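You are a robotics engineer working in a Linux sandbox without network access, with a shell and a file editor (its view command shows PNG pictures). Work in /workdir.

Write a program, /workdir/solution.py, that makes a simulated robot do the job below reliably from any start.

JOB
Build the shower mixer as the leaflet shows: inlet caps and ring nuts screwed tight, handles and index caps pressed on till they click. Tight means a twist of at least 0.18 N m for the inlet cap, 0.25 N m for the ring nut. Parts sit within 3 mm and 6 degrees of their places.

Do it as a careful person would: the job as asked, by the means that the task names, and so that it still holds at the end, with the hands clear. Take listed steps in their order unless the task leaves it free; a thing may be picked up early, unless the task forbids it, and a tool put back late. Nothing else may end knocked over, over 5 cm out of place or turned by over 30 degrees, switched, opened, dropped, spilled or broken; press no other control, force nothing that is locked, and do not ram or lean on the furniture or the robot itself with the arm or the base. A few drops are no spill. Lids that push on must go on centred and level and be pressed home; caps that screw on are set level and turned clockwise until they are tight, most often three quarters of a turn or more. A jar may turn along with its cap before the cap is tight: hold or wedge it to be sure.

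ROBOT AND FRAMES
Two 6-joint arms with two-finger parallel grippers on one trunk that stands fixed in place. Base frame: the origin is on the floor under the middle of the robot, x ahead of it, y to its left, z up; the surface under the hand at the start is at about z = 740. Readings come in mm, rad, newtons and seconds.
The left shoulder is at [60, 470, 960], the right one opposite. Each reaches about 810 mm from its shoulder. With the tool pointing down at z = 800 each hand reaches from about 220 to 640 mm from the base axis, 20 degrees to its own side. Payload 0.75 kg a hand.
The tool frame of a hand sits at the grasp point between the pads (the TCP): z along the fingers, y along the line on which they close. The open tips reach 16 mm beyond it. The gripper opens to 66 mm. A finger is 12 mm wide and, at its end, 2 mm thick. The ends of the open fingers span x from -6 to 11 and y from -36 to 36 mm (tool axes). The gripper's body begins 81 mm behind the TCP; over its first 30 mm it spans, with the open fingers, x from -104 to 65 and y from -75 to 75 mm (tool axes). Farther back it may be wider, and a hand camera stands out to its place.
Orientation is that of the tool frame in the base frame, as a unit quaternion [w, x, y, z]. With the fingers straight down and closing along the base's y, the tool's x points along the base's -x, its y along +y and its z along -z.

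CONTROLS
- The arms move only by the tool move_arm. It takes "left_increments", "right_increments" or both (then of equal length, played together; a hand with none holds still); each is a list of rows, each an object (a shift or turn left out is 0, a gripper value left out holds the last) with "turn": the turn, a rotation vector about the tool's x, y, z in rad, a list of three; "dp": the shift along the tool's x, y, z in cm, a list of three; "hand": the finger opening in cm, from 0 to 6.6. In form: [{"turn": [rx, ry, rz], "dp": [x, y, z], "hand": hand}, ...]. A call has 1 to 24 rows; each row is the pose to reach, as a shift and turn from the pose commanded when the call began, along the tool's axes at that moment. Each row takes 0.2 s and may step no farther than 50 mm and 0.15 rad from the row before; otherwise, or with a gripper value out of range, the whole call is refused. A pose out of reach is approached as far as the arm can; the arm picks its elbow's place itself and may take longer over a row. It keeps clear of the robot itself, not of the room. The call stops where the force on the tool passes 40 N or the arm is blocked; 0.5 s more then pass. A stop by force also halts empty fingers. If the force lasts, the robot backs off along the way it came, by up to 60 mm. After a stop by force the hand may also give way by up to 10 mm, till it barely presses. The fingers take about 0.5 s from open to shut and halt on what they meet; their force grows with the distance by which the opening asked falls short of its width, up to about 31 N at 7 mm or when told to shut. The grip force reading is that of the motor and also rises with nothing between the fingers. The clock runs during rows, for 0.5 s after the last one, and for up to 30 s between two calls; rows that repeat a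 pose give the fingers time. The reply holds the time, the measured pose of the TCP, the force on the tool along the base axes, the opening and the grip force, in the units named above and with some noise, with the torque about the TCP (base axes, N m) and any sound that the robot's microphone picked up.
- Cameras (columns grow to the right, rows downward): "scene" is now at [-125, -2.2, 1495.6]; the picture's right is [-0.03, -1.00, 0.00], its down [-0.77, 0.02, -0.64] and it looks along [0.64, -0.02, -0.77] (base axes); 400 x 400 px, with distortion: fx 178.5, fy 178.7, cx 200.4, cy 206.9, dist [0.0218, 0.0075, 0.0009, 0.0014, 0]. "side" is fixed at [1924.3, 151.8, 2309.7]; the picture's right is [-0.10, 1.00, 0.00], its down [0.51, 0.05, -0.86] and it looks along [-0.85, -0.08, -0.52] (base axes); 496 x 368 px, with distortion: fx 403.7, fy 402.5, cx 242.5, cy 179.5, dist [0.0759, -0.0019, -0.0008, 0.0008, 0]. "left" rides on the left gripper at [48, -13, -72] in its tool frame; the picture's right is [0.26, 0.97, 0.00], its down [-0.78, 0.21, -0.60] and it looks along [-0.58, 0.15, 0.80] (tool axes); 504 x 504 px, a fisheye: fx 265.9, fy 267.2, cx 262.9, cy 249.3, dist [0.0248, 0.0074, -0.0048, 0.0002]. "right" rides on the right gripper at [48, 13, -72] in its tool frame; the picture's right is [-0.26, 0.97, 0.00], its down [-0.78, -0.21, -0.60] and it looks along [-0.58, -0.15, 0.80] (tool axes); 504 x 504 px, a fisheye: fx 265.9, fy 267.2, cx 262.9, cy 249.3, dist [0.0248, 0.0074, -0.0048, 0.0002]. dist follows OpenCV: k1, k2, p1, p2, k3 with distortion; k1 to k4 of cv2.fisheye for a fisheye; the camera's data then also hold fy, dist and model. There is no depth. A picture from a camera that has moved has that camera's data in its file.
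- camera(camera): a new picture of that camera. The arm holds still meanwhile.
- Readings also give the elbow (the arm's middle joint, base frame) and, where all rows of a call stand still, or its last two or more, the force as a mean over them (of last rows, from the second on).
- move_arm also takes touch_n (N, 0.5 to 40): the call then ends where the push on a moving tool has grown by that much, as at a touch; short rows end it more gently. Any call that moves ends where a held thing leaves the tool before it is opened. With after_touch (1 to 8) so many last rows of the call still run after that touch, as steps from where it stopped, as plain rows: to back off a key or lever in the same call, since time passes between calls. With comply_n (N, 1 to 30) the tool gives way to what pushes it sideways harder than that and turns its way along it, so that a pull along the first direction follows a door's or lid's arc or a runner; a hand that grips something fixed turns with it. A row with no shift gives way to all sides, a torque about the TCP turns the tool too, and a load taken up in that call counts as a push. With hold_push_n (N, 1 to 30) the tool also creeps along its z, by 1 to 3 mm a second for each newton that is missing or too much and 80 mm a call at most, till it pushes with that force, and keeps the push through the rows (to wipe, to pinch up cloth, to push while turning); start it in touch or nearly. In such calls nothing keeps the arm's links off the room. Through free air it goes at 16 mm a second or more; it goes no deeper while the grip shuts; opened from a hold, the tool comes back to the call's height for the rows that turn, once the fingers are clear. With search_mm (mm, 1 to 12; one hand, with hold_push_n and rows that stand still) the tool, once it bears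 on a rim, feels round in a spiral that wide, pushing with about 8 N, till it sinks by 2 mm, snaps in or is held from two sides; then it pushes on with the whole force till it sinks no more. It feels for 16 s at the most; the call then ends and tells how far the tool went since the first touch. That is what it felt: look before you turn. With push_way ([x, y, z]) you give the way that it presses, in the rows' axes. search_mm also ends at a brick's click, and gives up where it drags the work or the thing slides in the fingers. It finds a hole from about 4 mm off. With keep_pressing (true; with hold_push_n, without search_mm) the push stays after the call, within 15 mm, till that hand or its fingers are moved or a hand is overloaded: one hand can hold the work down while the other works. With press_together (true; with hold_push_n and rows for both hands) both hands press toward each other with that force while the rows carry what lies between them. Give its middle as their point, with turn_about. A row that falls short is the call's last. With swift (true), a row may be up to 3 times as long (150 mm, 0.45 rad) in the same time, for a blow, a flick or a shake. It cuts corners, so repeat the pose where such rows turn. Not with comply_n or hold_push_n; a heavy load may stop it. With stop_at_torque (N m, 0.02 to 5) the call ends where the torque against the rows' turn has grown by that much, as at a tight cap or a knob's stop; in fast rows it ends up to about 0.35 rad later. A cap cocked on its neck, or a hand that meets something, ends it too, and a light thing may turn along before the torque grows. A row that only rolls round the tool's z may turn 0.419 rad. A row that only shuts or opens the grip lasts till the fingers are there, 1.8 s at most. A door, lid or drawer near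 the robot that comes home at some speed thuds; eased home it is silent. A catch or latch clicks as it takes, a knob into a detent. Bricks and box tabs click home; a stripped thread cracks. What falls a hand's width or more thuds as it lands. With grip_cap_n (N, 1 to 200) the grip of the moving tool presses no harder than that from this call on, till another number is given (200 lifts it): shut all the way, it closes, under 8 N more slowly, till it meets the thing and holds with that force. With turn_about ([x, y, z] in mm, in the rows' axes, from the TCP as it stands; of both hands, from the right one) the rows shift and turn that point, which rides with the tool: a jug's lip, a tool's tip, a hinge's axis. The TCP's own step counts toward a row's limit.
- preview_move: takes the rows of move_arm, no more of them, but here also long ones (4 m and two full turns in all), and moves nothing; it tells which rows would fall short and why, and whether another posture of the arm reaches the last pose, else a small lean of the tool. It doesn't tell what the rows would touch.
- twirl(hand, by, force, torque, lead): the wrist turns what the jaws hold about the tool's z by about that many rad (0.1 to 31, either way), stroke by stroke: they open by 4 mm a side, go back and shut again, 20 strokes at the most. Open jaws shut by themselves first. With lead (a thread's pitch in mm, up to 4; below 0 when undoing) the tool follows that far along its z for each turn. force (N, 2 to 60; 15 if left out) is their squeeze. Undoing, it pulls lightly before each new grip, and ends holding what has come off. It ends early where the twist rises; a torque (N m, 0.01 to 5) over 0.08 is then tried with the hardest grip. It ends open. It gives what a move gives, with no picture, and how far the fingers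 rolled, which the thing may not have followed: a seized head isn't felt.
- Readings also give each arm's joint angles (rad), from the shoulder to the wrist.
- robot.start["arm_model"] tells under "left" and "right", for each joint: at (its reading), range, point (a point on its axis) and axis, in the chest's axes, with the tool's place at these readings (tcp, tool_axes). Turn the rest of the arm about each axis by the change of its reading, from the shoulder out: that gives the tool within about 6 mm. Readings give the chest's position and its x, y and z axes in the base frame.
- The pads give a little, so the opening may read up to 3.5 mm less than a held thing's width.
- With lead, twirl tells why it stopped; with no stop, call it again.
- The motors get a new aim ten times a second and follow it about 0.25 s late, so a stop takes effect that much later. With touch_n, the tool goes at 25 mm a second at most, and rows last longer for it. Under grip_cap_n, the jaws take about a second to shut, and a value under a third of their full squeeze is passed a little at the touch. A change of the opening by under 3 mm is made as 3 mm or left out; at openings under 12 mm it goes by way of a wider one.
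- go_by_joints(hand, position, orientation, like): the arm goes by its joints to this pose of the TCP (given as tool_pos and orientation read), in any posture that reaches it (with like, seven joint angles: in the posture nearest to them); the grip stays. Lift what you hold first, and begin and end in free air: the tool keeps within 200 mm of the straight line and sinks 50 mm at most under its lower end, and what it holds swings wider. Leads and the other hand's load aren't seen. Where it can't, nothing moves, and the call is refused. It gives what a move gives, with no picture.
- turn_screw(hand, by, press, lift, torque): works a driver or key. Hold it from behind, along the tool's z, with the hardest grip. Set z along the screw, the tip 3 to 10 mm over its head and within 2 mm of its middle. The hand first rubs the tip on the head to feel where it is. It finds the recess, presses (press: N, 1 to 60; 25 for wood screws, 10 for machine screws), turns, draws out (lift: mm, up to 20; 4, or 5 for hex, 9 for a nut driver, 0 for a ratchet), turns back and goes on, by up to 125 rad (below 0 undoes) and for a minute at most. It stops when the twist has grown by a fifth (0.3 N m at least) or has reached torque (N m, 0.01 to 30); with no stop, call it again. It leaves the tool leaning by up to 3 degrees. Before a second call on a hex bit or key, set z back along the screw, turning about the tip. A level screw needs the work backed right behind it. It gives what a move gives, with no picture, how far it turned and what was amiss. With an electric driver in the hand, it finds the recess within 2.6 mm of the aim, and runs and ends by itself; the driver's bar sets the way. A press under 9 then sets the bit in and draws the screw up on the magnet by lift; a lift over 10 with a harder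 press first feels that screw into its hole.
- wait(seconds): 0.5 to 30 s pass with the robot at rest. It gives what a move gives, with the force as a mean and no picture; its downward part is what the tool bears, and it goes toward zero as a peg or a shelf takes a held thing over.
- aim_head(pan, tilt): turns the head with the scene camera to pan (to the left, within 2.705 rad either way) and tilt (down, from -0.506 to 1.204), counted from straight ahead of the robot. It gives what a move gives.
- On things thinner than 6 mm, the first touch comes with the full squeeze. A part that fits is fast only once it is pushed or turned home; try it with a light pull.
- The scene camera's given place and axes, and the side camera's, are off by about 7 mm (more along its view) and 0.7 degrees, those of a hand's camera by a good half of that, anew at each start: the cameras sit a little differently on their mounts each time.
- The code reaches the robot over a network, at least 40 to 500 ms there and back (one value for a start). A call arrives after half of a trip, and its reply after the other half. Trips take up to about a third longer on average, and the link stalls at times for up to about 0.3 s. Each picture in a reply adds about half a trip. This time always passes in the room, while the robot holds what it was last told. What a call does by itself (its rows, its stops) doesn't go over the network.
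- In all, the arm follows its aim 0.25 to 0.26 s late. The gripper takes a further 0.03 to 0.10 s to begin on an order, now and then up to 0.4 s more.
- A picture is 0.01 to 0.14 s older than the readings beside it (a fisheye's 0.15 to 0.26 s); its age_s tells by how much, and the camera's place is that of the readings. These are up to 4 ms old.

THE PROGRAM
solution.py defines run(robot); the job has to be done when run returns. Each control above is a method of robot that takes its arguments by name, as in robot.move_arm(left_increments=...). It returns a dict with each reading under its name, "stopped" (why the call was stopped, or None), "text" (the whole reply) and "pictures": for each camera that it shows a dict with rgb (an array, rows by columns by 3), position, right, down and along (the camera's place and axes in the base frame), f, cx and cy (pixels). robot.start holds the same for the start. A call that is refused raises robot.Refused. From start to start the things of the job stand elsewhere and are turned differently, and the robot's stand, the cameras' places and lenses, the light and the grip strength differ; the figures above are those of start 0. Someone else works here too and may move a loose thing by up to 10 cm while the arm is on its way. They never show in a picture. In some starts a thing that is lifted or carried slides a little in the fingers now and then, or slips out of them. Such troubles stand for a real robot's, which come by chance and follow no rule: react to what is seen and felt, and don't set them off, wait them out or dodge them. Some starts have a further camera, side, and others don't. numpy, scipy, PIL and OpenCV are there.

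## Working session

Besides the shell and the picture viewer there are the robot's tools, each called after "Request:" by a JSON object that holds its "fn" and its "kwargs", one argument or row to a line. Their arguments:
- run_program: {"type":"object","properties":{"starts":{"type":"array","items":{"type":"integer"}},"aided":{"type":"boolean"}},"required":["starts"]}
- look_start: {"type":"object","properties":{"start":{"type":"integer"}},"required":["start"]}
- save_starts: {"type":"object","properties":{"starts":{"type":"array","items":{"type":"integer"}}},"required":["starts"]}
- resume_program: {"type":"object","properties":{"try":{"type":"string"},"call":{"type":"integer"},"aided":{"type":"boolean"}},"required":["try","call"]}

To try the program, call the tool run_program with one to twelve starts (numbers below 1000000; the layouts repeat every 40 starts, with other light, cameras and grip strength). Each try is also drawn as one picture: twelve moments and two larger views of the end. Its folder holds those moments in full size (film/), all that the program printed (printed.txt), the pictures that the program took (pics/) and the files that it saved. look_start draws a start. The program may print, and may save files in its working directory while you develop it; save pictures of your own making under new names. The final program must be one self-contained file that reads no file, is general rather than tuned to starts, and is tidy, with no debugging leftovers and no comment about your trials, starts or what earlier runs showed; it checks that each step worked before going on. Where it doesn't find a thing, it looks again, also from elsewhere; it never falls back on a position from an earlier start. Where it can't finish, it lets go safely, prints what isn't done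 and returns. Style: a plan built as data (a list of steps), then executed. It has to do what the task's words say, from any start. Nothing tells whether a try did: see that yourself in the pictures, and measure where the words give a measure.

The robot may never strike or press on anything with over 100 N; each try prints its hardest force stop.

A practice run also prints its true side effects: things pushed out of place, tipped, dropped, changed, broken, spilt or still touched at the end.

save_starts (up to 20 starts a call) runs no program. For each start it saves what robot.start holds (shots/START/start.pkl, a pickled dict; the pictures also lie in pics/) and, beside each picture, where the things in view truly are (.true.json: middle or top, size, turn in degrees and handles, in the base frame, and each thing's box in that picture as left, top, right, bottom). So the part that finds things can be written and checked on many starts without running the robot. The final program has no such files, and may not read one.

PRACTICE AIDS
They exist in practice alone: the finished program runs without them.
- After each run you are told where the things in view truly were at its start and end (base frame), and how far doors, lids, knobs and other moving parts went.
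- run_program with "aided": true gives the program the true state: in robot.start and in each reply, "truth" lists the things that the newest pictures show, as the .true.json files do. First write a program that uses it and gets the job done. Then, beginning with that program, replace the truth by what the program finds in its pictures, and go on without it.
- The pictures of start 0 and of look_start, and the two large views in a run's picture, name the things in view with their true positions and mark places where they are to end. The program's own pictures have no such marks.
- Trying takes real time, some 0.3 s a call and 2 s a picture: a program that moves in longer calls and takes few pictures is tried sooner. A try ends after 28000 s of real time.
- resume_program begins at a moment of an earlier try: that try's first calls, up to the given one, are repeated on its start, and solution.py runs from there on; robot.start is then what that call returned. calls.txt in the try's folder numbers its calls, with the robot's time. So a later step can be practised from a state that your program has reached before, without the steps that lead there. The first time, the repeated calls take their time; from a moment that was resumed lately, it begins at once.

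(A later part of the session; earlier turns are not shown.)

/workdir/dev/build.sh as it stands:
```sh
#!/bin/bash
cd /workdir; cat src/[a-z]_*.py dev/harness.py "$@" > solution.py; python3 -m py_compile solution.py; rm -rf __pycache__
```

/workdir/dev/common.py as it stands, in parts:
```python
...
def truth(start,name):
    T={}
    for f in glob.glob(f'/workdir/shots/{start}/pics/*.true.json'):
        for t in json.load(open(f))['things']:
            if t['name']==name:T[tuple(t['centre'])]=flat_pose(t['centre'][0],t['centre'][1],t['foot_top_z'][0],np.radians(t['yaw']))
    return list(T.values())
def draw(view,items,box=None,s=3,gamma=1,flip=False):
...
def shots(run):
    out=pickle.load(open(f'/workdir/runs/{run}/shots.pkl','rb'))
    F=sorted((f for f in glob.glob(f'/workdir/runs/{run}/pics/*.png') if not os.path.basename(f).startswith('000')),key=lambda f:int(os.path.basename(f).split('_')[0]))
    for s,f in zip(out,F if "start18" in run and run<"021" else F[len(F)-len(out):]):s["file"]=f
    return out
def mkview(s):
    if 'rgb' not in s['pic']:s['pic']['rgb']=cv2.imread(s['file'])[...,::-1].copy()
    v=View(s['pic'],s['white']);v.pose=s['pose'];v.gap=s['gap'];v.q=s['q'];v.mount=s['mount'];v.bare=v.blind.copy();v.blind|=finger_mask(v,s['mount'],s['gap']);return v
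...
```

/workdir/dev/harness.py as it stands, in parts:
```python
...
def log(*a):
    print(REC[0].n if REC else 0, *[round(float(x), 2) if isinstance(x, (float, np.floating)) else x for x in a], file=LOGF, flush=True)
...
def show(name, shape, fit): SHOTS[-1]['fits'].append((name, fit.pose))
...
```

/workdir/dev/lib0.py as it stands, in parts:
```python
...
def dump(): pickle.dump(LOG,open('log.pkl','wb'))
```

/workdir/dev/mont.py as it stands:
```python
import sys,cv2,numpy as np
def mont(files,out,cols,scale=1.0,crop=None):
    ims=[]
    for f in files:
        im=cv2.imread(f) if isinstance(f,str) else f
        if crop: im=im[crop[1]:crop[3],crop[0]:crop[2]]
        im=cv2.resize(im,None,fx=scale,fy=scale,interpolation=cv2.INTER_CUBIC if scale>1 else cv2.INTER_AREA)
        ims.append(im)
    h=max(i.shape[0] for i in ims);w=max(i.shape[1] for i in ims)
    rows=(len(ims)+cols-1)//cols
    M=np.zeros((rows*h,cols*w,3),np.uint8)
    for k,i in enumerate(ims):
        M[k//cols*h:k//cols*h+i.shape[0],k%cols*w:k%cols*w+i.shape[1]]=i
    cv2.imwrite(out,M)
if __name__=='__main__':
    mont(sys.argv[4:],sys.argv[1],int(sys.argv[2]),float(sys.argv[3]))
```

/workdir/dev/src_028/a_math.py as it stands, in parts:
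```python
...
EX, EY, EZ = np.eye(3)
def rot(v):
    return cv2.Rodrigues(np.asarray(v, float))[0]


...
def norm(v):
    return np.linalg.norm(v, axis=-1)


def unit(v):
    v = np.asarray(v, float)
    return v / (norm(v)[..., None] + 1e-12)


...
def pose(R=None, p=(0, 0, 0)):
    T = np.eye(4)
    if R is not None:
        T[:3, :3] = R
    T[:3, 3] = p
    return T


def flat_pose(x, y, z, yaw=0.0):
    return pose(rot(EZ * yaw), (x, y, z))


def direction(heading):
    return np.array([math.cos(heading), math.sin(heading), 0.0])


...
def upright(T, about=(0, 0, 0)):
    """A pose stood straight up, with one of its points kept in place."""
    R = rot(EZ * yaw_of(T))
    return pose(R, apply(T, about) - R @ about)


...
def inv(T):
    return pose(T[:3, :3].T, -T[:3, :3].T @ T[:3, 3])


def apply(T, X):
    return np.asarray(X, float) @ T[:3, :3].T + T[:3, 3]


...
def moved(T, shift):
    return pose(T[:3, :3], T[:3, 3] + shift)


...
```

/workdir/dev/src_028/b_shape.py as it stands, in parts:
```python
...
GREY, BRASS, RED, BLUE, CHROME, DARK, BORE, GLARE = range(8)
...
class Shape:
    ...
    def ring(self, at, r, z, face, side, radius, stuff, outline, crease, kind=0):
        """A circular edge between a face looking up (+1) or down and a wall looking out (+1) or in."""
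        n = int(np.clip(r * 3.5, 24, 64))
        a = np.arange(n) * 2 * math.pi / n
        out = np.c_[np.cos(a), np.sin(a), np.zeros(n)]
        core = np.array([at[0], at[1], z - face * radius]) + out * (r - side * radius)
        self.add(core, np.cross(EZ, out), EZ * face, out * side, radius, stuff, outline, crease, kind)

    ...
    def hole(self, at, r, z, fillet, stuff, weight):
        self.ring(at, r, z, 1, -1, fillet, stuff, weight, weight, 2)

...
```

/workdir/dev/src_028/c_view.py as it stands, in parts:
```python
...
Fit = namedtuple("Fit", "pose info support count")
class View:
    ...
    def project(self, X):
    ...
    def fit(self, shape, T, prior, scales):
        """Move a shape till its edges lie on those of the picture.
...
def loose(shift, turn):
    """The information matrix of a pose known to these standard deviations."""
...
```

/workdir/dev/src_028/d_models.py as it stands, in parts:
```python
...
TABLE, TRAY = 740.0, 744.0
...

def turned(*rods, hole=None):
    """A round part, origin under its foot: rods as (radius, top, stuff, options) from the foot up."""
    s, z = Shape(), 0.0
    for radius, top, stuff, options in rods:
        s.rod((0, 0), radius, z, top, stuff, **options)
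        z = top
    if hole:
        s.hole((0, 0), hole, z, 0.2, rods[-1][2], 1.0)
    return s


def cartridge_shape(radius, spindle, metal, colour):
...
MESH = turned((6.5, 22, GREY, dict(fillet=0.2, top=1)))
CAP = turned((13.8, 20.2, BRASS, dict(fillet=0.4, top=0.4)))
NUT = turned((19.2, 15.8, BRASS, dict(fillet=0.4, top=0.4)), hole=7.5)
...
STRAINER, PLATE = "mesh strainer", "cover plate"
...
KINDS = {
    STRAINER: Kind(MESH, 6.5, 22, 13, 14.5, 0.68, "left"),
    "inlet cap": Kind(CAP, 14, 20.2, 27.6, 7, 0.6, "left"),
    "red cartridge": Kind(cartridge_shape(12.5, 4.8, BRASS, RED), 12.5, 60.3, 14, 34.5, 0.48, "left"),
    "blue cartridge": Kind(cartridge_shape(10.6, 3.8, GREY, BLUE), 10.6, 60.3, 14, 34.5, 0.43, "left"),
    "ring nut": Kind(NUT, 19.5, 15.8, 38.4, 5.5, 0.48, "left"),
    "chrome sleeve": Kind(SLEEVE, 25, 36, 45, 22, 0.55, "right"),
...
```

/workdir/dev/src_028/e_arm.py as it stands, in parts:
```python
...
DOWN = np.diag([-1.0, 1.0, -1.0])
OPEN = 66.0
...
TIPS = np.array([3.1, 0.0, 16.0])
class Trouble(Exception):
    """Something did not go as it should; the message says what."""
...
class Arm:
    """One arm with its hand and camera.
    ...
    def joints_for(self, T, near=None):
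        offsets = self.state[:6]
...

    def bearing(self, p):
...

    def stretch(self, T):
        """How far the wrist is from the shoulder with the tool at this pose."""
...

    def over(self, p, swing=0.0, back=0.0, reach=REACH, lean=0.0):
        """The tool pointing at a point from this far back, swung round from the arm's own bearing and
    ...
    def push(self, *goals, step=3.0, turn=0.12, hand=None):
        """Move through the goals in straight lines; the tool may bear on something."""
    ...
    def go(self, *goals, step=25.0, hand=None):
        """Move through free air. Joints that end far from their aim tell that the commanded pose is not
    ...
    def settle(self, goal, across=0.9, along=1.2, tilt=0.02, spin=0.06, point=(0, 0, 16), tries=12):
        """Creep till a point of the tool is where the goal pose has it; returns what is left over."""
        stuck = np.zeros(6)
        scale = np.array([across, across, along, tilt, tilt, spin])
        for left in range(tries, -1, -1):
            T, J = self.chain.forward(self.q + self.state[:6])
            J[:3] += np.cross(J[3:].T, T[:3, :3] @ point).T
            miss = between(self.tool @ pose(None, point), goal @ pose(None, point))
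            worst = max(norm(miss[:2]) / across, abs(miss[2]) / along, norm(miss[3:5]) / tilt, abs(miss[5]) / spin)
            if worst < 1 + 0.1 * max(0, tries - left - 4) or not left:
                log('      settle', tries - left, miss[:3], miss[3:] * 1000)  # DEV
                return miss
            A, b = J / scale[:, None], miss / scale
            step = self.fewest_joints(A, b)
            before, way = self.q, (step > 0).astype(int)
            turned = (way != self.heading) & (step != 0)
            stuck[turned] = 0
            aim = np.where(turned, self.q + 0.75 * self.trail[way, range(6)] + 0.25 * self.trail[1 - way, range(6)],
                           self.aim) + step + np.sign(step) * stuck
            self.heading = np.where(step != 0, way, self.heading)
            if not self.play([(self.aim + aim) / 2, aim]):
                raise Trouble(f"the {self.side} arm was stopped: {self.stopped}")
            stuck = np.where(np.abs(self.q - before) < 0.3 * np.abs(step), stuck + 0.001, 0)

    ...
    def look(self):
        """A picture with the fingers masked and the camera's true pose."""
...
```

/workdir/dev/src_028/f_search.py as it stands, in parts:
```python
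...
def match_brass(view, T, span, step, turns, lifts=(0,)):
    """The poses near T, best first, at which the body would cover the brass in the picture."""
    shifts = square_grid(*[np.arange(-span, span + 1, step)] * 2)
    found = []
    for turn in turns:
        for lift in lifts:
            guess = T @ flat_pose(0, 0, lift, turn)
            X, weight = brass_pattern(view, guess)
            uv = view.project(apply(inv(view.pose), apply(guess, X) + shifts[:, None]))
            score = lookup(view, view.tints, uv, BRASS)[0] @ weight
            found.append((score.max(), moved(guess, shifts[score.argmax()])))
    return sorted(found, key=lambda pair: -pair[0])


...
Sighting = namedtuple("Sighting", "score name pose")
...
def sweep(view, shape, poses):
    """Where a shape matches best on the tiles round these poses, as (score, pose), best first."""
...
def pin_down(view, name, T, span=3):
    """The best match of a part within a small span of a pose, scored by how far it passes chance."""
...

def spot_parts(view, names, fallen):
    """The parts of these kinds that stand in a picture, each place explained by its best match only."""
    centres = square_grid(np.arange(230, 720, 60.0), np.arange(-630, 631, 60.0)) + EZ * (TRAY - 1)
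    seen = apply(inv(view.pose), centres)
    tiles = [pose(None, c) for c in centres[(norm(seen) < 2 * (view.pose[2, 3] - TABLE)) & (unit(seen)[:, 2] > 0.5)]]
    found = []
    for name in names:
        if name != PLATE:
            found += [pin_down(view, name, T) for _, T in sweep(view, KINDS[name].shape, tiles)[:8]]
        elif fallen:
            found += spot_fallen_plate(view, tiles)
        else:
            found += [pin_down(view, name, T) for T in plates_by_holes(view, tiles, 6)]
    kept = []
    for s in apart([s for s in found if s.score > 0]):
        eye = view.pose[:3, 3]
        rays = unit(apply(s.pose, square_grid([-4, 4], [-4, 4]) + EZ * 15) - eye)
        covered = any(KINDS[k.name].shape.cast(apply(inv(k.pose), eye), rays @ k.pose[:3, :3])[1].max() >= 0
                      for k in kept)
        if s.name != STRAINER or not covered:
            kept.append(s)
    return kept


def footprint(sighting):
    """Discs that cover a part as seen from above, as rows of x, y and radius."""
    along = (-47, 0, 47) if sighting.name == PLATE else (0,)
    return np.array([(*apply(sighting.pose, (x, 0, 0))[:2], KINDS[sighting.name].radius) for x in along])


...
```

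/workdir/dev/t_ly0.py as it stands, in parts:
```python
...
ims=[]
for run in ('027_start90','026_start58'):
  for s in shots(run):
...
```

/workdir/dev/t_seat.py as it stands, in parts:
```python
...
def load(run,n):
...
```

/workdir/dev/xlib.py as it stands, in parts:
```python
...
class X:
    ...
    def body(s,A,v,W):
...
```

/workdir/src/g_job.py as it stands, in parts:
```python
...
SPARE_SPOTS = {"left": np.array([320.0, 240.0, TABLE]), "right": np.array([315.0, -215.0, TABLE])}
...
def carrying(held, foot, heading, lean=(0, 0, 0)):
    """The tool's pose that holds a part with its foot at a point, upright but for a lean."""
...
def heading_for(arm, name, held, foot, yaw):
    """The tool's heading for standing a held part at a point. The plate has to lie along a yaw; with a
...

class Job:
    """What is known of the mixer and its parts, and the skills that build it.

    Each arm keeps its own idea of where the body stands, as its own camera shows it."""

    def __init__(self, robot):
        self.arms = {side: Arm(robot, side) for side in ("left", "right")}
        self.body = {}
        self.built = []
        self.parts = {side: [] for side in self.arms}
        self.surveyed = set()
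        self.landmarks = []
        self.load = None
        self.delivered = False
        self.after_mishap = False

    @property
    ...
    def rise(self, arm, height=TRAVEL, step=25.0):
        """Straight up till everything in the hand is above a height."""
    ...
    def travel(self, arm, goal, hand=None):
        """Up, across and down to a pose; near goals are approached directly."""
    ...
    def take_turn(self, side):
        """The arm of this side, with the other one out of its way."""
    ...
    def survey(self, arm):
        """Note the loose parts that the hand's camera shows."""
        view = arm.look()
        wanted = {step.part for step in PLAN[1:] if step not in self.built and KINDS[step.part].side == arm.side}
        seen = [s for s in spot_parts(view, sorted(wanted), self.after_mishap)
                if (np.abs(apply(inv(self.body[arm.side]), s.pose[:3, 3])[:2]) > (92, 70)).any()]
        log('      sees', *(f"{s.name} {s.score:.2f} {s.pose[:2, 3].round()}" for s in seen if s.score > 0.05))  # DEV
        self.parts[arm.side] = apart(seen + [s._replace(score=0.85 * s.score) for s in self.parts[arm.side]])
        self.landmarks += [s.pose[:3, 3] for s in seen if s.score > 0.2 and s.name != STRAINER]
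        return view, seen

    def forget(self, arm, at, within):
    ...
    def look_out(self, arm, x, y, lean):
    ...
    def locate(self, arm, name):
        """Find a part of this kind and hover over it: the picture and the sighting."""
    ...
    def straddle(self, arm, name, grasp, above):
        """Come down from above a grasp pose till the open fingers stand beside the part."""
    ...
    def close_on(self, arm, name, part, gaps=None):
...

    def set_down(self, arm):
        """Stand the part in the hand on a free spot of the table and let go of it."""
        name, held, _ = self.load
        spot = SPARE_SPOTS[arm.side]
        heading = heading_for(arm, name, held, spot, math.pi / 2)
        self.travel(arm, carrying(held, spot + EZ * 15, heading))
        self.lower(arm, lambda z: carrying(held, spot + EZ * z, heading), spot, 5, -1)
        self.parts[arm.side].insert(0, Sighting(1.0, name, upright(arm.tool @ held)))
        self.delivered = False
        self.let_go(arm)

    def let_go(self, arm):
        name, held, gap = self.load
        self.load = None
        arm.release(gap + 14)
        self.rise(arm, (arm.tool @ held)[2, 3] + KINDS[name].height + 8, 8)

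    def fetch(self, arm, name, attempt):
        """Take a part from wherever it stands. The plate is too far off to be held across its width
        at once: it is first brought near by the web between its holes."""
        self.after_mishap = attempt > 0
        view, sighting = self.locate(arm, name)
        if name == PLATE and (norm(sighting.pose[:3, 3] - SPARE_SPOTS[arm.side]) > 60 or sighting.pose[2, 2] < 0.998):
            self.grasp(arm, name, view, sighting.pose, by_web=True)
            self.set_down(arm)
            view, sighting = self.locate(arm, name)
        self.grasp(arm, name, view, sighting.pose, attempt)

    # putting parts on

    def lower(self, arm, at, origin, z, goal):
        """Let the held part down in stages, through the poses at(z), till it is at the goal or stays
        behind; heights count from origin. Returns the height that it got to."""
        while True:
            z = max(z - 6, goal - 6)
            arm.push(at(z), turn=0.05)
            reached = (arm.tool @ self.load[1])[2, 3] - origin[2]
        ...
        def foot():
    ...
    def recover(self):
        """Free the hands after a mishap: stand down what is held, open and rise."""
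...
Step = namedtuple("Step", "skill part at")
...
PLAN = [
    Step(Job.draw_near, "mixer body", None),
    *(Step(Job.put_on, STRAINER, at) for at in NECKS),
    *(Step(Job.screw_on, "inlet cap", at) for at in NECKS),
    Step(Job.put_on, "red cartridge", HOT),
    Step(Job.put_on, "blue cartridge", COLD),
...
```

View /workdir/dev/m.png

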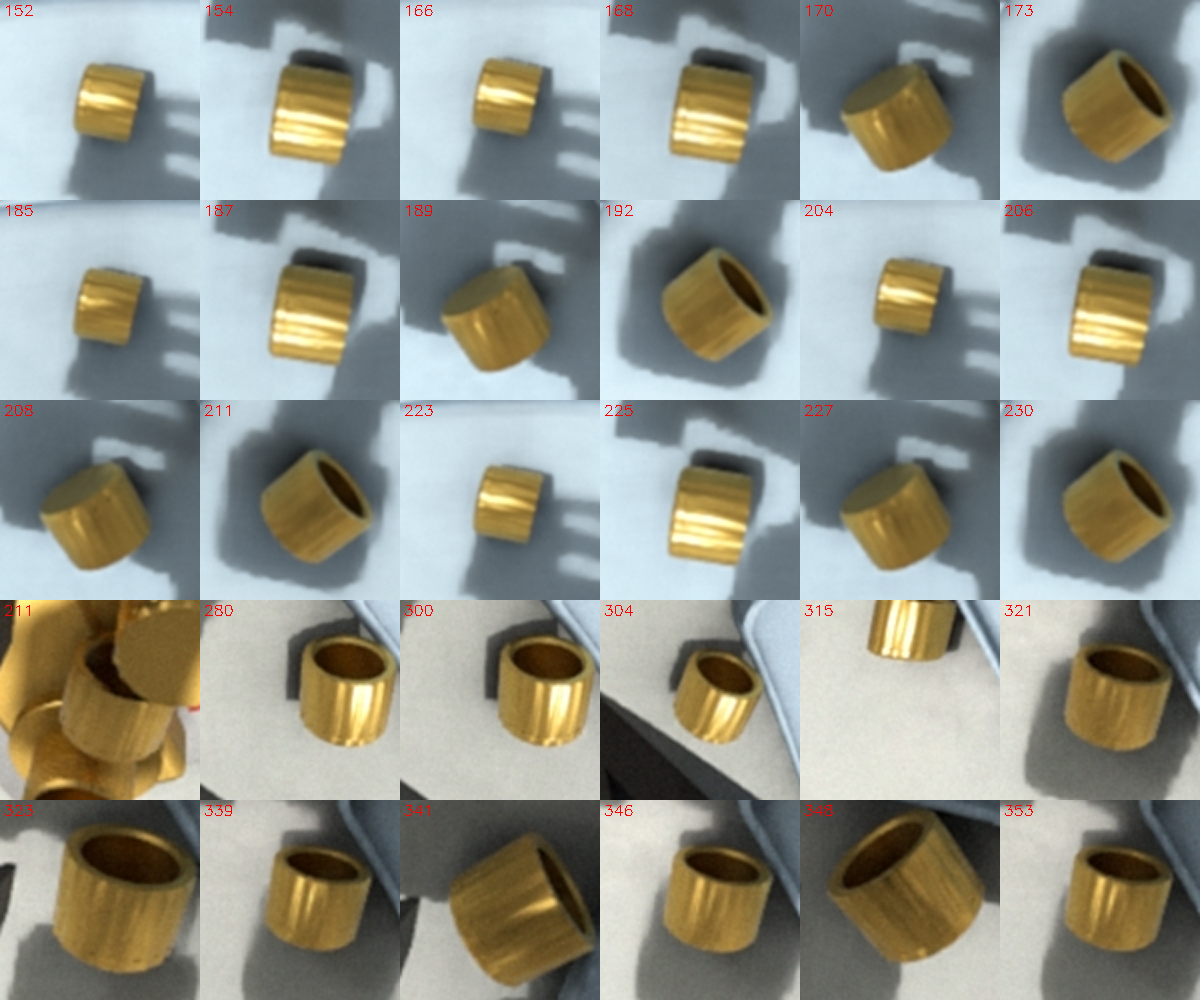

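```bash
cd /workdir; grep -n -A7 -E '^def (upright|levelled|flat_pose|moved|turn_between|direction)' src/a_math.py; python3 - <<'E'
p='src/f_search.py';s=open(p).read()
s=s.replace('''def spot_parts(view, names, fallen):
    """The parts of these kinds that stand in a picture, each place explained by its best match only."""
''','''def fit_lying(view, name, T):
    return view.fit(KINDS[name].shape, inv(view.pose) @ T, loose([1.5, 4, 4], [0.12, 0.03, 0.001]), (4, 3, 2, 1.5, 1, 1))


def spot_lying(view, name, tiles):
    """Sightings of a round part that lies on its side."""
    kind = KINDS[name]
    on_side = pose(rot(EY * math.pi / 2), (-kind.height / 2, 0, kind.radius))
    lies = [T @ flat_pose(0, 0, 0, yaw) @ on_side for T in tiles for yaw in np.arange(20) * math.pi / 10]
    fits = [fit_lying(view, name, T) for _, T in sweep(view, kind.shape, lies)[:12]]
    found = [pin_down(view, name, view.pose @ fit.pose, 0) for fit in fits]
    return [s._replace(score=s.score - 0.08) for s in found]


def spot_parts(view, names, fallen):
    """The parts of these kinds in a picture, each place explained by its best match only. The kind that
    may have fallen is also looked for in other poses."""
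''')
s=s.replace('''    found = []
    for name in names:
        if name != PLATE:
            found += [pin_down(view, name, T) for _, T in sweep(view, KINDS[name].shape, tiles)[:8]]
        elif fallen:
''','''    found = spot_lying(view, fallen, tiles) if fallen not in (None, PLATE) else []
    for name in names:
        if name != PLATE:
            found += [pin_down(view, name, T) for _, T in sweep(view, KINDS[name].shape, tiles)[:8]]
        elif fallen == PLATE:
''')
s=s.replace('''    along = (-47, 0, 47) if sighting.name == PLATE else (0,)
    return np.array([(*apply(sighting.pose, (x, 0, 0))[:2], KINDS[sighting.name].radius) for x in along])
''','''    kind = KINDS[sighting.name]
    spine = np.outer((-47, 0, 47), EX) if sighting.name == PLATE else np.outer((0.2, 0.5, 0.8), EZ * kind.height)
    return np.c_[apply(sighting.pose, spine)[:, :2], [kind.radius] * 3]
''')
open(p,'w').write(s)
p='src/d_models.py';s=open(p).read()
s=s.replace('''def turned(*rods, hole=None):
    """A round part, origin under its foot: rods as (radius, top, stuff, options) from the foot up."""
''','''def turned(*rods, hole=None, mouth=None):
    """A round part, origin under its foot: rods as (radius, top, stuff, options) from the foot up, and the
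    radii of the openings in its top and its foot."""
''')
s=s.replace('''        s.hole((0, 0), hole, z, 0.2, rods[-1][2], 1.0)
''','''        s.hole((0, 0), hole, z, 0.2, rods[-1][2], 1.0)
    if mouth:
        s.ring((0, 0), mouth, 0, -1, -1, 0.2, rods[0][2], 1.0, 1.0, 2)
''')
s=s.replace("CAP = turned((13.8, 20.2, BRASS, dict(fillet=0.4, top=0.4)))","CAP = turned((13.8, 20.2, BRASS, dict(fillet=0.4, top=0.4)), mouth=11)")
open(p,'w').write(s)
E
cat > dev/t_ly1.py <<'E'
from common import *
ims=[];done=set()
for run in ('027_start90','026_start58'):
  for s in shots(run):
    if s['call'] not in (152,154,170,173,280,304,321,323,341,348): continue
    for t in s['truth'] or []:
        if t['name']=='inlet cap' and 60<t['tilt']<120:
            v=mkview(s);c=apply(inv(v.pose),t['centre']);uv=v.project(c)
            t0=time.time();S=spot_parts(v,['inlet cap','ring nut','red cartridge','blue cartridge'],'inlet cap');dt=time.time()-t0
            S=[x for x in S if norm(x.pose[:2,3]-t['centre'][:2])<40]
            x,y=np.clip(uv,50,450).astype(int)
            o=[]
            for k in S[:1]:
                flip=pose(rot(EY*np.pi),EZ*20.2)
                o=[round(fit_lying(v,k.name,T).support,2) for T in (k.pose,k.pose@flip)]
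            print(run,s['call'],round(dt,1),[(k.name,round(k.score,2),apply(k.pose,(0,0,10))-t['centre'],k.pose[:3,2]) for k in S],o)
            im=draw(v,[(KINDS[k.name].shape,inv(v.pose)@k.pose) for k in S],(x-50,y-50,x+50,y+50),2.4);cv2.putText(im,str(s['call']),(3,15),0,.5,(0,0,255),1);ims.append(im)
mont(ims[:30],'m.png',5)
E
cd dev; python3 t_ly1.py
```

```text
71:def turn_between(a, b):
72-    """The smallest rotation that takes direction a to direction b."""
73-    c = np.cross(a, b)
74-    return rot(unit(c) * math.atan2(norm(c), a @ b))
75-
76-
77-def pose(R=None, p=(0, 0, 0)):
78-    T = np.eye(4)
--
85:def flat_pose(x, y, z, yaw=0.0):
86-    return pose(rot(EZ * yaw), (x, y, z))
87-
88-
89:def direction(heading):
90-    return np.array([math.cos(heading), math.sin(heading), 0.0])
91-
92-
93-def yaw_of(T):
94-    return math.atan2(T[1, 0], T[0, 0])
95-
96-
97:def upright(T, about=(0, 0, 0)):
98-    """A pose stood straight up, with one of its points kept in place."""
99-    R = rot(EZ * yaw_of(T))
100-    return pose(R, apply(T, about) - R @ about)
101-
102-
103:def levelled(T):
104-    """A pose stood straight up, unless it plainly leans."""
105-    return upright(T) if T[2, 2] > 0.998 else T
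106-
107-
108-def inv(T):
109-    return pose(T[:3, :3].T, -T[:3, :3].T @ T[:3, 3])
110-
--
125:def moved(T, shift):
126-    return pose(T[:3, :3], T[:3, 3] + shift)
127-
128-
129-def sample(image, uv):
130-    """Bilinear samples of an image at an array of pixel places."""
131-    flat = np.asarray(uv, np.float32).reshape(-1, 2)
132-    n = len(flat)
027_start90 152 9.4 [('inlet cap', np.float64(0.25), array([ 4.89,  2.43, -0.79]), array([-0.29, -0.96, -0.01]))] [0.89, 0.88]
027_start90 154 5.5 [('inlet cap', np.float64(0.26), array([4.64, 1.89, 0.03]), array([0.29, 0.96, 0.01]))] [0.85, 0.85]
027_start90 170 5.8 [('inlet cap', np.float64(0.11), array([ 4.99,  2.41, -0.55]), array([-0.31, -0.95,  0.01]))] [0.81, 0.69]
027_start90 173 5.3 [('inlet cap', np.float64(0.23), array([ 4.75,  1.25, -0.15]), array([-0.3 , -0.96,  0.01]))] [0.77, 0.81]
026_start58 280 3.6 [('inlet cap', np.float64(0.29), array([-1.03,  5.89,  1.61]), array([ 0.76, -0.65, -0.  ]))] [0.81, 0.85]
026_start58 304 4.1 [('inlet cap', np.float64(0.28), array([-1.09,  5.67,  1.63]), array([ 0.76, -0.65, -0.01]))] [0.8, 0.84]
026_start58 321 5.0 [('inlet cap', np.float64(0.28), array([-0.94,  5.55,  1.89]), array([ 0.76, -0.65, -0.  ]))] [0.77, 0.82]
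026_start58 323 2.9 [('inlet cap', np.float64(0.27), array([-0.43,  5.39,  1.58]), array([ 0.76, -0.65, -0.  ]))] [0.76, 0.84]
026_start58 341 2.6 [('inlet cap', np.float64(0.23), array([-0.54,  5.06,  1.91]), array([ 0.76, -0.65, -0.  ]))] [0.71, 0.76]
026_start58 348 3.0 [('inlet cap', np.float64(0.28), array([-0.52,  5.42,  1.47]), array([ 0.76, -0.65,  0.  ]))] [0.74, 0.84]
```

View /workdir/dev/m.png

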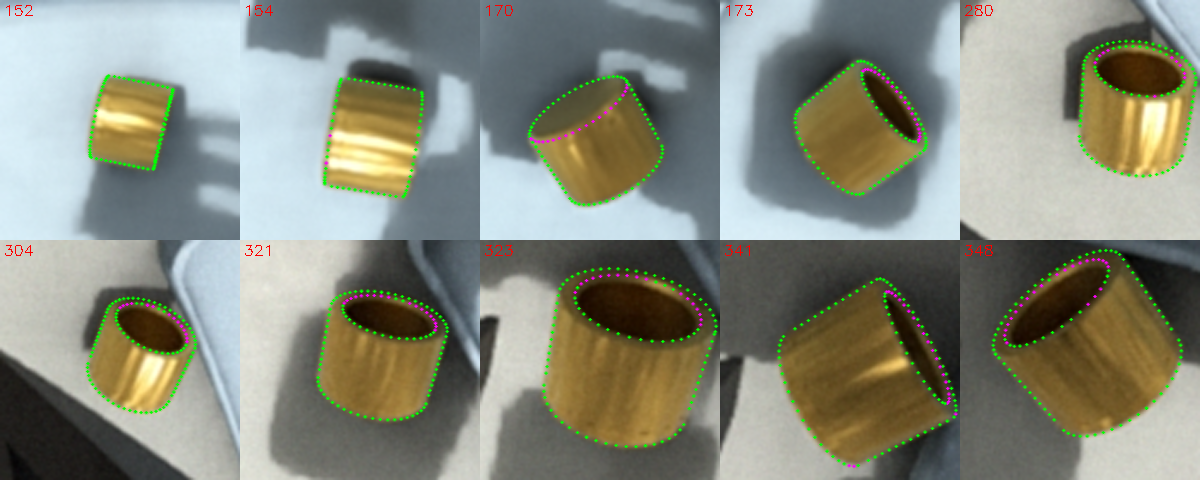

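```bash
cd /workdir; sed -i 's/mouth=11)/mouth=10.4)/' src/d_models.py; cd dev; sed -i 's/o=\[round(fit_lying(v,k.name,T).support,2) for T in (k.pose,k.pose@flip)\]/o=[(round(fit_lying(v,k.name,T).support,2),round(float(pin_down(v,k.name,T,0).score),2)) for T in (k.pose,k.pose@flip)]/' t_ly1.py; python3 t_ly1.py | sed 's/array//g;s/np.float64//g'; nproc; cat > t_ly2.py <<'E'
from common import *
from multiprocessing import Pool
import random
def one(a):
    run,i=a;s=shots(run)[i];v=mkview(s);name=s['tag']
    wanted=sorted(n for n in KINDS if KINDS[n].side==s['side'] and n!=PLATE)
    S=spot_parts(v,wanted,name); S0=spot_parts(v,wanted,None)
    ly=[k for k in S if k.pose[2,2]<0.5 and (np.abs(apply(inv(s['body']),k.pose[:3,3])[:2])>(92,70)).any()]
    up=[round(float(k.score),2) for k in S0 if k.name==name]
    out=[]
    for k in ly:
        t=min((t for t in s['truth']),key=lambda t:norm(t['centre'][:2]-k.pose[:2,3]))
        out.append((round(float(k.score),2),t['name'] if norm(t['centre'][:2]-k.pose[:2,3])<40 else k.pose[:2,3].round()))
    return run,s['call'],name,up,out
if __name__=='__main__':
    jobs=[]
    for run in ['026_start%d'%n for n in (53,54,55,56,57,59,60,61,62,63)]:
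        S=shots(run)
        for i,s in enumerate(S):
            if s['tag'] in KINDS and s['tag']!=PLATE and s['gap']>64 and s['body'] is not None and s['truth'] and (not s['fits'] or s['fits'][0][0]==s['tag']) and s['side']==KINDS[s['tag']].side: jobs.append((run,i))
    print(len(jobs))
    with Pool(4) as p: R=p.map(one,jobs)
    pickle.dump(R,open('ly2.pkl','wb'))
    for r in R:
        if any(o[0]>0.04 for o in r[4]): print(*r)
E
time OMP_NUM_THREADS=1 OPENBLAS_NUM_THREADS=1 timeout 570 python3 t_ly2.py | cut -c1-200
```

```text
027_start90 152 9.0 [('inlet cap', (0.25), ([ 4.9 ,  2.41, -0.8 ]), ([-0.29, -0.96, -0.01]))] [(0.89, 0.33), (0.88, 0.3)]
027_start90 154 5.5 [('inlet cap', (0.26), ([4.64, 1.89, 0.03]), ([0.29, 0.96, 0.01]))] [(0.85, 0.34), (0.85, 0.34)]
027_start90 170 5.3 [('inlet cap', (0.11), ([ 4.99,  2.41, -0.55]), ([-0.31, -0.95,  0.01]))] [(0.81, 0.19), (0.69, 0.15)]
027_start90 173 5.2 [('inlet cap', (0.23), ([ 4.75,  1.06, -0.33]), ([-0.29, -0.96,  0.  ]))] [(0.83, 0.31), (0.81, 0.24)]
026_start58 280 3.8 [('inlet cap', (0.29), ([-0.31,  5.73,  1.26]), ([ 0.77, -0.64, -0.01]))] [(0.83, 0.37), (0.84, 0.33)]
026_start58 304 4.3 [('inlet cap', (0.28), ([-0.79,  5.48,  1.68]), ([ 0.78, -0.63, -0.01]))] [(0.84, 0.36), (0.83, 0.32)]
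026_start58 321 4.7 [('inlet cap', (0.27), ([-0.59,  5.18,  1.48]), ([ 0.75, -0.67, -0.01]))] [(0.82, 0.35), (0.81, 0.33)]
026_start58 323 2.9 [('inlet cap', (0.27), ([0.05, 5.02, 1.1 ]), ([ 0.75, -0.66, -0.01]))] [(0.79, 0.35), (0.83, 0.34)]
026_start58 341 2.8 [('inlet cap', (0.26), ([-0.19,  4.97,  1.53]), ([ 0.75, -0.66, -0.  ]))] [(0.74, 0.34), (0.75, 0.27)]
026_start58 348 3.0 [('inlet cap', (0.29), ([-0.31,  5.02,  1.06]), ([ 0.75, -0.66, -0.  ]))] [(0.76, 0.37), (0.83, 0.33)]
2
Still running in the background as job /tmp/bash_jobs.1000/dd60d2051e66 (pid 10752).
```

```bash
cd /workdir/dev; cat /tmp/bash_jobs.1000/dd60d2051e66/stdout | tail -3; pkill -f t_ly2.py; sed -i 's/    print(len(jobs))/    random.seed(1); jobs=random.sample(jobs,150); print(len(jobs),flush=True)/; s/Pool(4)/Pool(2)/' t_ly2.py; (OMP_NUM_THREADS=1 OPENBLAS_NUM_THREADS=1 nohup python3 t_ly2.py > ly2.txt 2>&1 &) ; cat > t_ik.py <<'E'
from common import *
class R: pass
r=R(); r.start=pickle.load(open(sorted(glob.glob('/workdir/shots/*/start.pkl'))[0],'rb'))
for side in ('left','right'):
    a=Arm(r,side); print(side,a.chain.low,a.chain.high)
    sp=SPARE_SPOTS[side]+EZ*15
    for swing in (0,.5,-.5,1,-1):
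        o=[]
        for lean in (-.55,-.3,0,.5,.7,.85):
            T=a.over(sp,swing,16,math.inf,lean);q=a.joints_for(T);o.append(None if q is None else tuple(q[1:5].round(2).tolist()))
        print(swing,o)
E
python3 t_ik.py
```

```text
026_start58 348 3.0 [('inlet cap', (0.29), ([-0.31,  5.02,  1.06]), ([ 0.75, -0.66, -0.  ]))] [(0.76, 0.37), (0.83, 0.33)]
2
193
left [-3.01 -1.78  0.07 -3.01 -1.79 -3.01] [3.01 1.18 3.07 3.01 2.16 3.01]
0 [(0.72, 1.61, 0.0, 1.36), (0.56, 1.85, 0.0, 1.04), (0.4, 2.12, 0.0, 0.63), (0.31, 2.51, 0.0, -0.17), None, None]
0.5 [(0.7, 1.66, 0.2, 1.3), (0.54, 1.88, 0.15, 1.0), (0.4, 2.12, 0.0, 0.63), (0.33, 2.44, -1.67, 0.31), (0.4, 2.53, -2.12, 0.57), None]
-0.5 [(0.7, 1.66, -0.2, 1.3), (0.54, 1.88, -0.15, 1.0), (0.4, 2.12, -0.0, 0.63), (0.33, 2.44, 1.67, 0.31), (0.4, 2.53, 2.13, 0.57), None]
1 [(0.63, 1.81, 0.41, 1.15), (0.5, 1.96, 0.29, 0.9), (0.4, 2.12, 0.0, 0.63), (0.4, 2.28, -1.04, 0.56), (0.47, 2.31, -1.3, 0.72), (0.55, 2.3, -1.4, 0.86)]
-1 [(0.63, 1.81, -0.41, 1.15), (0.5, 1.96, -0.29, 0.9), (0.4, 2.12, -0.0, 0.63), (0.4, 2.28, 1.04, 0.56), (0.47, 2.31, 1.3, 0.72), (0.55, 2.3, 1.4, 0.86)]
right [-3.01 -1.78  0.07 -3.01 -1.79 -3.01] [3.01 1.18 3.07 3.01 2.16 3.01]
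0 [(0.75, 1.54, 0.0, 1.4), (0.59, 1.79, 0.0, 1.07), (0.43, 2.06, -0.0, 0.66), (0.33, 2.46, 0.0, -0.14), (0.39, 2.58, 0.0, -0.52), (0.49, 2.64, 0.0, -0.83)]
0.5 [(0.73, 1.6, -0.2, 1.34), (0.57, 1.82, -0.14, 1.03), (0.43, 2.06, -0.0, 0.65), (0.35, 2.4, 1.59, 0.31), (0.41, 2.48, 2.1, 0.55), (0.5, 2.52, 2.21, 0.77)]
-0.5 [(0.73, 1.6, 0.2, 1.34), (0.57, 1.82, 0.14, 1.03), (0.43, 2.06, 0.0, 0.66), (0.35, 2.4, -1.59, 0.31), (0.41, 2.48, -2.1, 0.55), (0.5, 2.52, -2.21, 0.77)]
1 [(0.66, 1.75, -0.41, 1.18), (0.53, 1.9, -0.29, 0.93), (0.43, 2.06, -0.0, 0.65), (0.42, 2.24, 1.01, 0.57), (0.49, 2.26, 1.28, 0.72), (0.56, 2.26, 1.4, 0.86)]
-1 [(0.66, 1.75, 0.41, 1.18), (0.53, 1.9, 0.29, 0.93), (0.43, 2.06, 0.0, 0.65), (0.42, 2.23, -1.01, 0.57), (0.49, 2.26, -1.28, 0.72), (0.56, 2.26, -1.4, 0.86)]
```

```bash
cd /workdir; python3 - <<'E'
p='src/g_job.py';s=open(p).read()
s=s.replace("        self.after_mishap = False\n","        self.fallen = None\n")
s=s.replace("spot_parts(view, sorted(wanted), self.after_mishap)","spot_parts(view, sorted(wanted), self.fallen if self.fallen in wanted else None)")
s=s.replace('''class Job:
''','''def across(arm, name, part, lean):
    """The tool's pose for taking a part that lies on its side: the camera over the part's foot, and the
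    hand leaning toward the part's top by as much of an angle as the arm allows."""
    kind = KINDS[name]
    tips = apply(part, (min(5, kind.radius - 3.5), 0, min(12, kind.height / 2)))
    for angle in np.arange(lean, -0.6, -0.1):
        for heading in math.atan2(part[1, 2], part[0, 2]) + np.array([0, 0.15, -0.15]):
            T = pose(rot(EZ * heading) @ DOWN @ rot(EY * angle), tips) @ pose(None, -TIPS)
            q = arm.joints_for(T)
            if q is not None and q[4] > 0.25 and arm.stretch(T) < 585:
                return T
    raise Trouble(f"the {name} lies out of reach")


class Job:
''')
old=s[s.index('    def set_down(self'):s.index('    def let_go(self')]
new='''    def set_down(self, arm):
        """Stand the part in the hand on a free spot of the table and let go of it. One that is held
        crosswise is raised as far as the hand can lean, and drops onto its foot from there."""
        name, held, _ = self.load
        tilt = max(0.0, math.acos(-held[2, 2]) - 0.85)
        spot = SPARE_SPOTS[arm.side] + EZ * KINDS[name].radius * math.sin(tilt)
        heading = arm.bearing(spot) + arm.way if tilt else heading_for(arm, name, held, spot, math.pi / 2)

        def at(z):
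            return carrying(held, spot + EZ * z, heading, np.cross(EZ, direction(heading)) * tilt)

        self.travel(arm, at(15))
        self.lower(arm, at, spot, 5, -1)
        self.parts[arm.side].insert(0, Sighting(1.0, name, upright(arm.tool @ held)))
        self.delivered = False
        self.let_go(arm)

'''
s=s.replace(old,new)
old=s[s.index('    def fetch(self'):s.index('    # putting parts on')]
new='''    def take_lying(self, arm, name, part, lean):
        """Take a part that lies on its side. It is first looked at from both ends, to tell its foot."""
        kind = KINDS[name]
        ways, votes = [part, part @ pose(rot(EX * math.pi), EZ * kind.height)], np.zeros(2)
        for T in ways[::-1]:
            self.travel(arm, moved(across(arm, name, moved(T, -40 * T[:3, 2]), 0), EZ * 70), OPEN)
            view = arm.look()
            votes += [match_lying(view, name, way).score for way in ways]
        part, above = ways[votes.argmax()], EZ * (kind.radius + 15)
        log('   lying', votes, part[:3, 3], part[:3, 2] * 10)  # DEV
        self.travel(arm, moved(across(arm, name, part, lean), EZ * 70))
        sighting = match_lying(arm.look(), name, part)
        log('   lying', sighting.score, (sighting.pose - part)[:3, 3]); show(name, kind.shape, Fit(inv(arm.tool @ arm.mount) @ sighting.pose, 0, 0, 0))  # DEV
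        self.forget(arm, part[:3, 3], kind.height + 10)
        if min(votes.max(), sighting.score) < 0:
            raise Trouble(f"the {name} does not lie where it seemed to")
        grasp = across(arm, name, sighting.pose, lean)
        arm.go(moved(grasp, above), step=15, hand=2 * kind.radius + 16)
        self.straddle(arm, name, grasp, above)
        self.close_on(arm, name, sighting.pose, 2 * kind.radius + np.array([-4, 2]))
        self.rise(arm, step=20)

    def fetch(self, arm, name, attempt):
        """Take a part from wherever it is. One that has fallen over is first stood up. The plate is too far
        off to be held across its width at once: it is first brought near by the web between its holes."""
        if attempt:
            self.fallen = name
        for _ in range(3):
            view, sighting = self.locate(arm, name)
            away = norm(sighting.pose[:3, 3] - SPARE_SPOTS[arm.side]) > 60
            if name != PLATE and sighting.pose[2, 2] < 0.5:
                self.take_lying(arm, name, sighting.pose, 0.25 if away else 0.55)
            elif name == PLATE and (away or sighting.pose[2, 2] < 0.998):
                self.grasp(arm, name, view, sighting.pose, by_web=True)
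            else:
                self.grasp(arm, name, view, sighting.pose, attempt)
                return
            self.set_down(arm)
        raise Trouble(f"the {name} does not stay as it is set down")

'''
s=s.replace(old,new)
open(p,'w').write(s)
p='src/f_search.py';s=open(p).read()
old=s[s.index('def fit_lying('):s.index('def spot_parts(')]
new='''def match_lying(view, name, T):
    """The best match of a part that lies on its side near a pose. With so many more poses to choose from,
    chance matches better than for a part that stands."""
    prior = loose([1.5, 4, 4], [0.12, 0.03, 0.001])
    fit = view.fit(KINDS[name].shape, inv(view.pose) @ T, prior, (5, 4, 3, 2, 1.5, 1, 1))
    sighting = pin_down(view, name, view.pose @ fit.pose, 0)
    return sighting._replace(score=sighting.score - 0.08)


def spot_lying(view, name, tiles):
    """Sightings of a round part that lies on its side."""
    kind = KINDS[name]
    on_side = pose(rot(EY * math.pi / 2), (-kind.height / 2, 0, kind.radius))
    lies = [T @ flat_pose(0, 0, 0, yaw) @ on_side for T in tiles for yaw in np.arange(20) * math.pi / 10]
    return [match_lying(view, name, T) for _, T in sweep(view, kind.shape, lies)[:12]]


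'''
s=s.replace(old,new)
open(p,'w').write(s)
p='src/e_arm.py';s=open(p).read()
s=s.replace('''        """Creep till a point of the tool is where the goal pose has it; returns what is left over."""''','''        """Creep till a point of the tool is where the goal pose has it, or something holds it back."""''')
s=s.replace('''            if worst < 1 + 0.1 * max(0, tries - left - 4) or not left:
                log('      settle', tries - left, miss[:3], miss[3:] * 1000)  # DEV
                return miss
''','''            if worst < 1 + 0.1 * max(0, tries - left - 4) or not left or self.force @ unit(miss[:3]) < -26:
                log('      settle', tries - left, miss[:3], miss[3:] * 1000, self.force)  # DEV
                return
''')
open(p,'w').write(s)
E
grep -n "settle(" src/*.py | cut -c1-120; grep -n -A3 "^def unit" src/a_math.py; cat dev/ly2.txt; python3 - <<'E'
import pickle,glob,numpy as np
F=[]
for f in glob.glob('/workdir/runs/026_start5*/plays.pkl'):
    for p in pickle.load(open(f,'rb')):
        if p['tool'][2,3]>880: F.append(p['F'])
F=np.array(F);print(len(F),np.percentile(np.hypot(F[:,0],F[:,1]),[50,90,99,100]),np.percentile(F[:,2],[0,1,50,99,100]))
E
```

```text
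src/e_arm.py:236:    def settle(self, goal, across=0.9, along=1.2, tilt=0.02, spin=0.06, point=(0, 0, 16), tries=12):
src/e_arm.py:352:        self.arm.settle(above, 2.5, 4, tries=5)
src/e_arm.py:359:        arm.settle(self.at(wrist))
src/g_job.py:157:            arm.settle(moved(grasp, EZ * 14), 1.2, 2, tries=8)
src/g_job.py:321:        arm.settle(moved(grasp, above), 1.5 if name == PLATE else 2.5, 4, 0.03, spin, tries=6)
src/g_job.py:326:        arm.settle(grasp, 1.2, 1.0, 0.025, spin, tries=10)
src/g_job.py:489:        arm.settle(start, 0.9, 1.5, 0.02, 0.008 if step.part == PLATE else 0.08, held[:3, 3])
src/g_job.py:612:        arm.settle(moved(touch, EZ * 4), 1.2, 2)
39:def unit(v):
40-    v = np.asarray(v, float)
41-    return v / (norm(v)[..., None] + 1e-12)
42-
150
508 [ 6.18697182 17.71530219 20.98734528 23.34459252] [-9.    -7.993 -1.1    5.     5.5  ]
```

```bash
cd /workdir; sed -i 's/ or self.force @ unit(miss\[:3\]) < -26:/ or self.force[2] > 18:/; s/is where the goal pose has it, or something holds it back\./is where the goal pose has it, or the tool bears on something./' src/e_arm.py; cat > dev/topple.py <<'E'


def state_of(name): return [(t['centre'], 'tilt', t['tilt']) for t in REC[0].truth.get(name, [])]
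def topple_test(self, step, attempt):
    rng = np.random.default_rng(int(abs(self.body['left'][0, 3]) * 1000))
    for name in TOPPLE:
        arm = self.take_turn(KINDS[name].side); self.fallen = None; TAG[0] = name
        try:
            self.fetch(arm, name, 0)
            held = self.load[1]; home = self.home
            for _ in range(200):
                spot = np.array([rng.uniform(300, 350), arm.way * rng.uniform(170, 330), TABLE + KINDS[name].radius + 6])
                h = rng.uniform(-3.14, 3.14); T = carrying(held, spot, h, np.cross(EZ, direction(h)) * -0.9)
                q = arm.joints_for(T); back = apply(T, (0, 0, -130))
                if q is not None and q[4] > 0.3 and abs(q[3]) < 1.5 and back[0] < 335 and abs(back[1]) > 190: break
            self.travel(arm, T); self.let_go(arm); self.rise(arm)
            self.parts[arm.side] = [s for s in self.parts[arm.side] if s.name != name]
            self.fallen = name; self.look_out(arm, 360, 270, 0)
            log('RESULT toppled', name, state_of(name))
            self.parts[arm.side] = [s for s in self.parts[arm.side] if s.name != name or s.pose[0, 3] < 400]
            for attempt in (1, 2):
                try: self.fetch(arm, name, attempt); break
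                except Trouble as t: log('TROUBLE', t, state_of(name)); self.recover()
            log('RESULT fetched', name, state_of(name), self.home)
            if self.load:
                held = self.load[1]; h = arm.bearing(home); R = held
                self.travel(arm, moved(self.home_grasp, EZ * 25)); arm.push(moved(self.home_grasp, EZ * 2), step=5); self.let_go(arm); self.rise(arm)
        except (Trouble, REC[0].Refused) as t:
            log('TROUBLE', t, state_of(name)); self.recover()
_close_on = Job.close_on
def close_on(self, arm, name, part, gaps=None):
    self.home = part[:3, 3]
    if self.fallen is None: self.home_grasp = arm.tool
    _close_on(self, arm, name, part, gaps)
Job.close_on = close_on
TOPPLE = ['inlet cap', STRAINER, 'red cartridge', 'blue cartridge', 'chrome sleeve', 'red handle']
_PLAN = list(PLAN); PLAN.insert(1, Step(topple_test, 'inlet cap', None)); STOP_AFTER = 2
E
dev/build.sh dev/topple.py; sleep 200; cat dev/ly2.txt | cut -c1-200
```

```text
150
```

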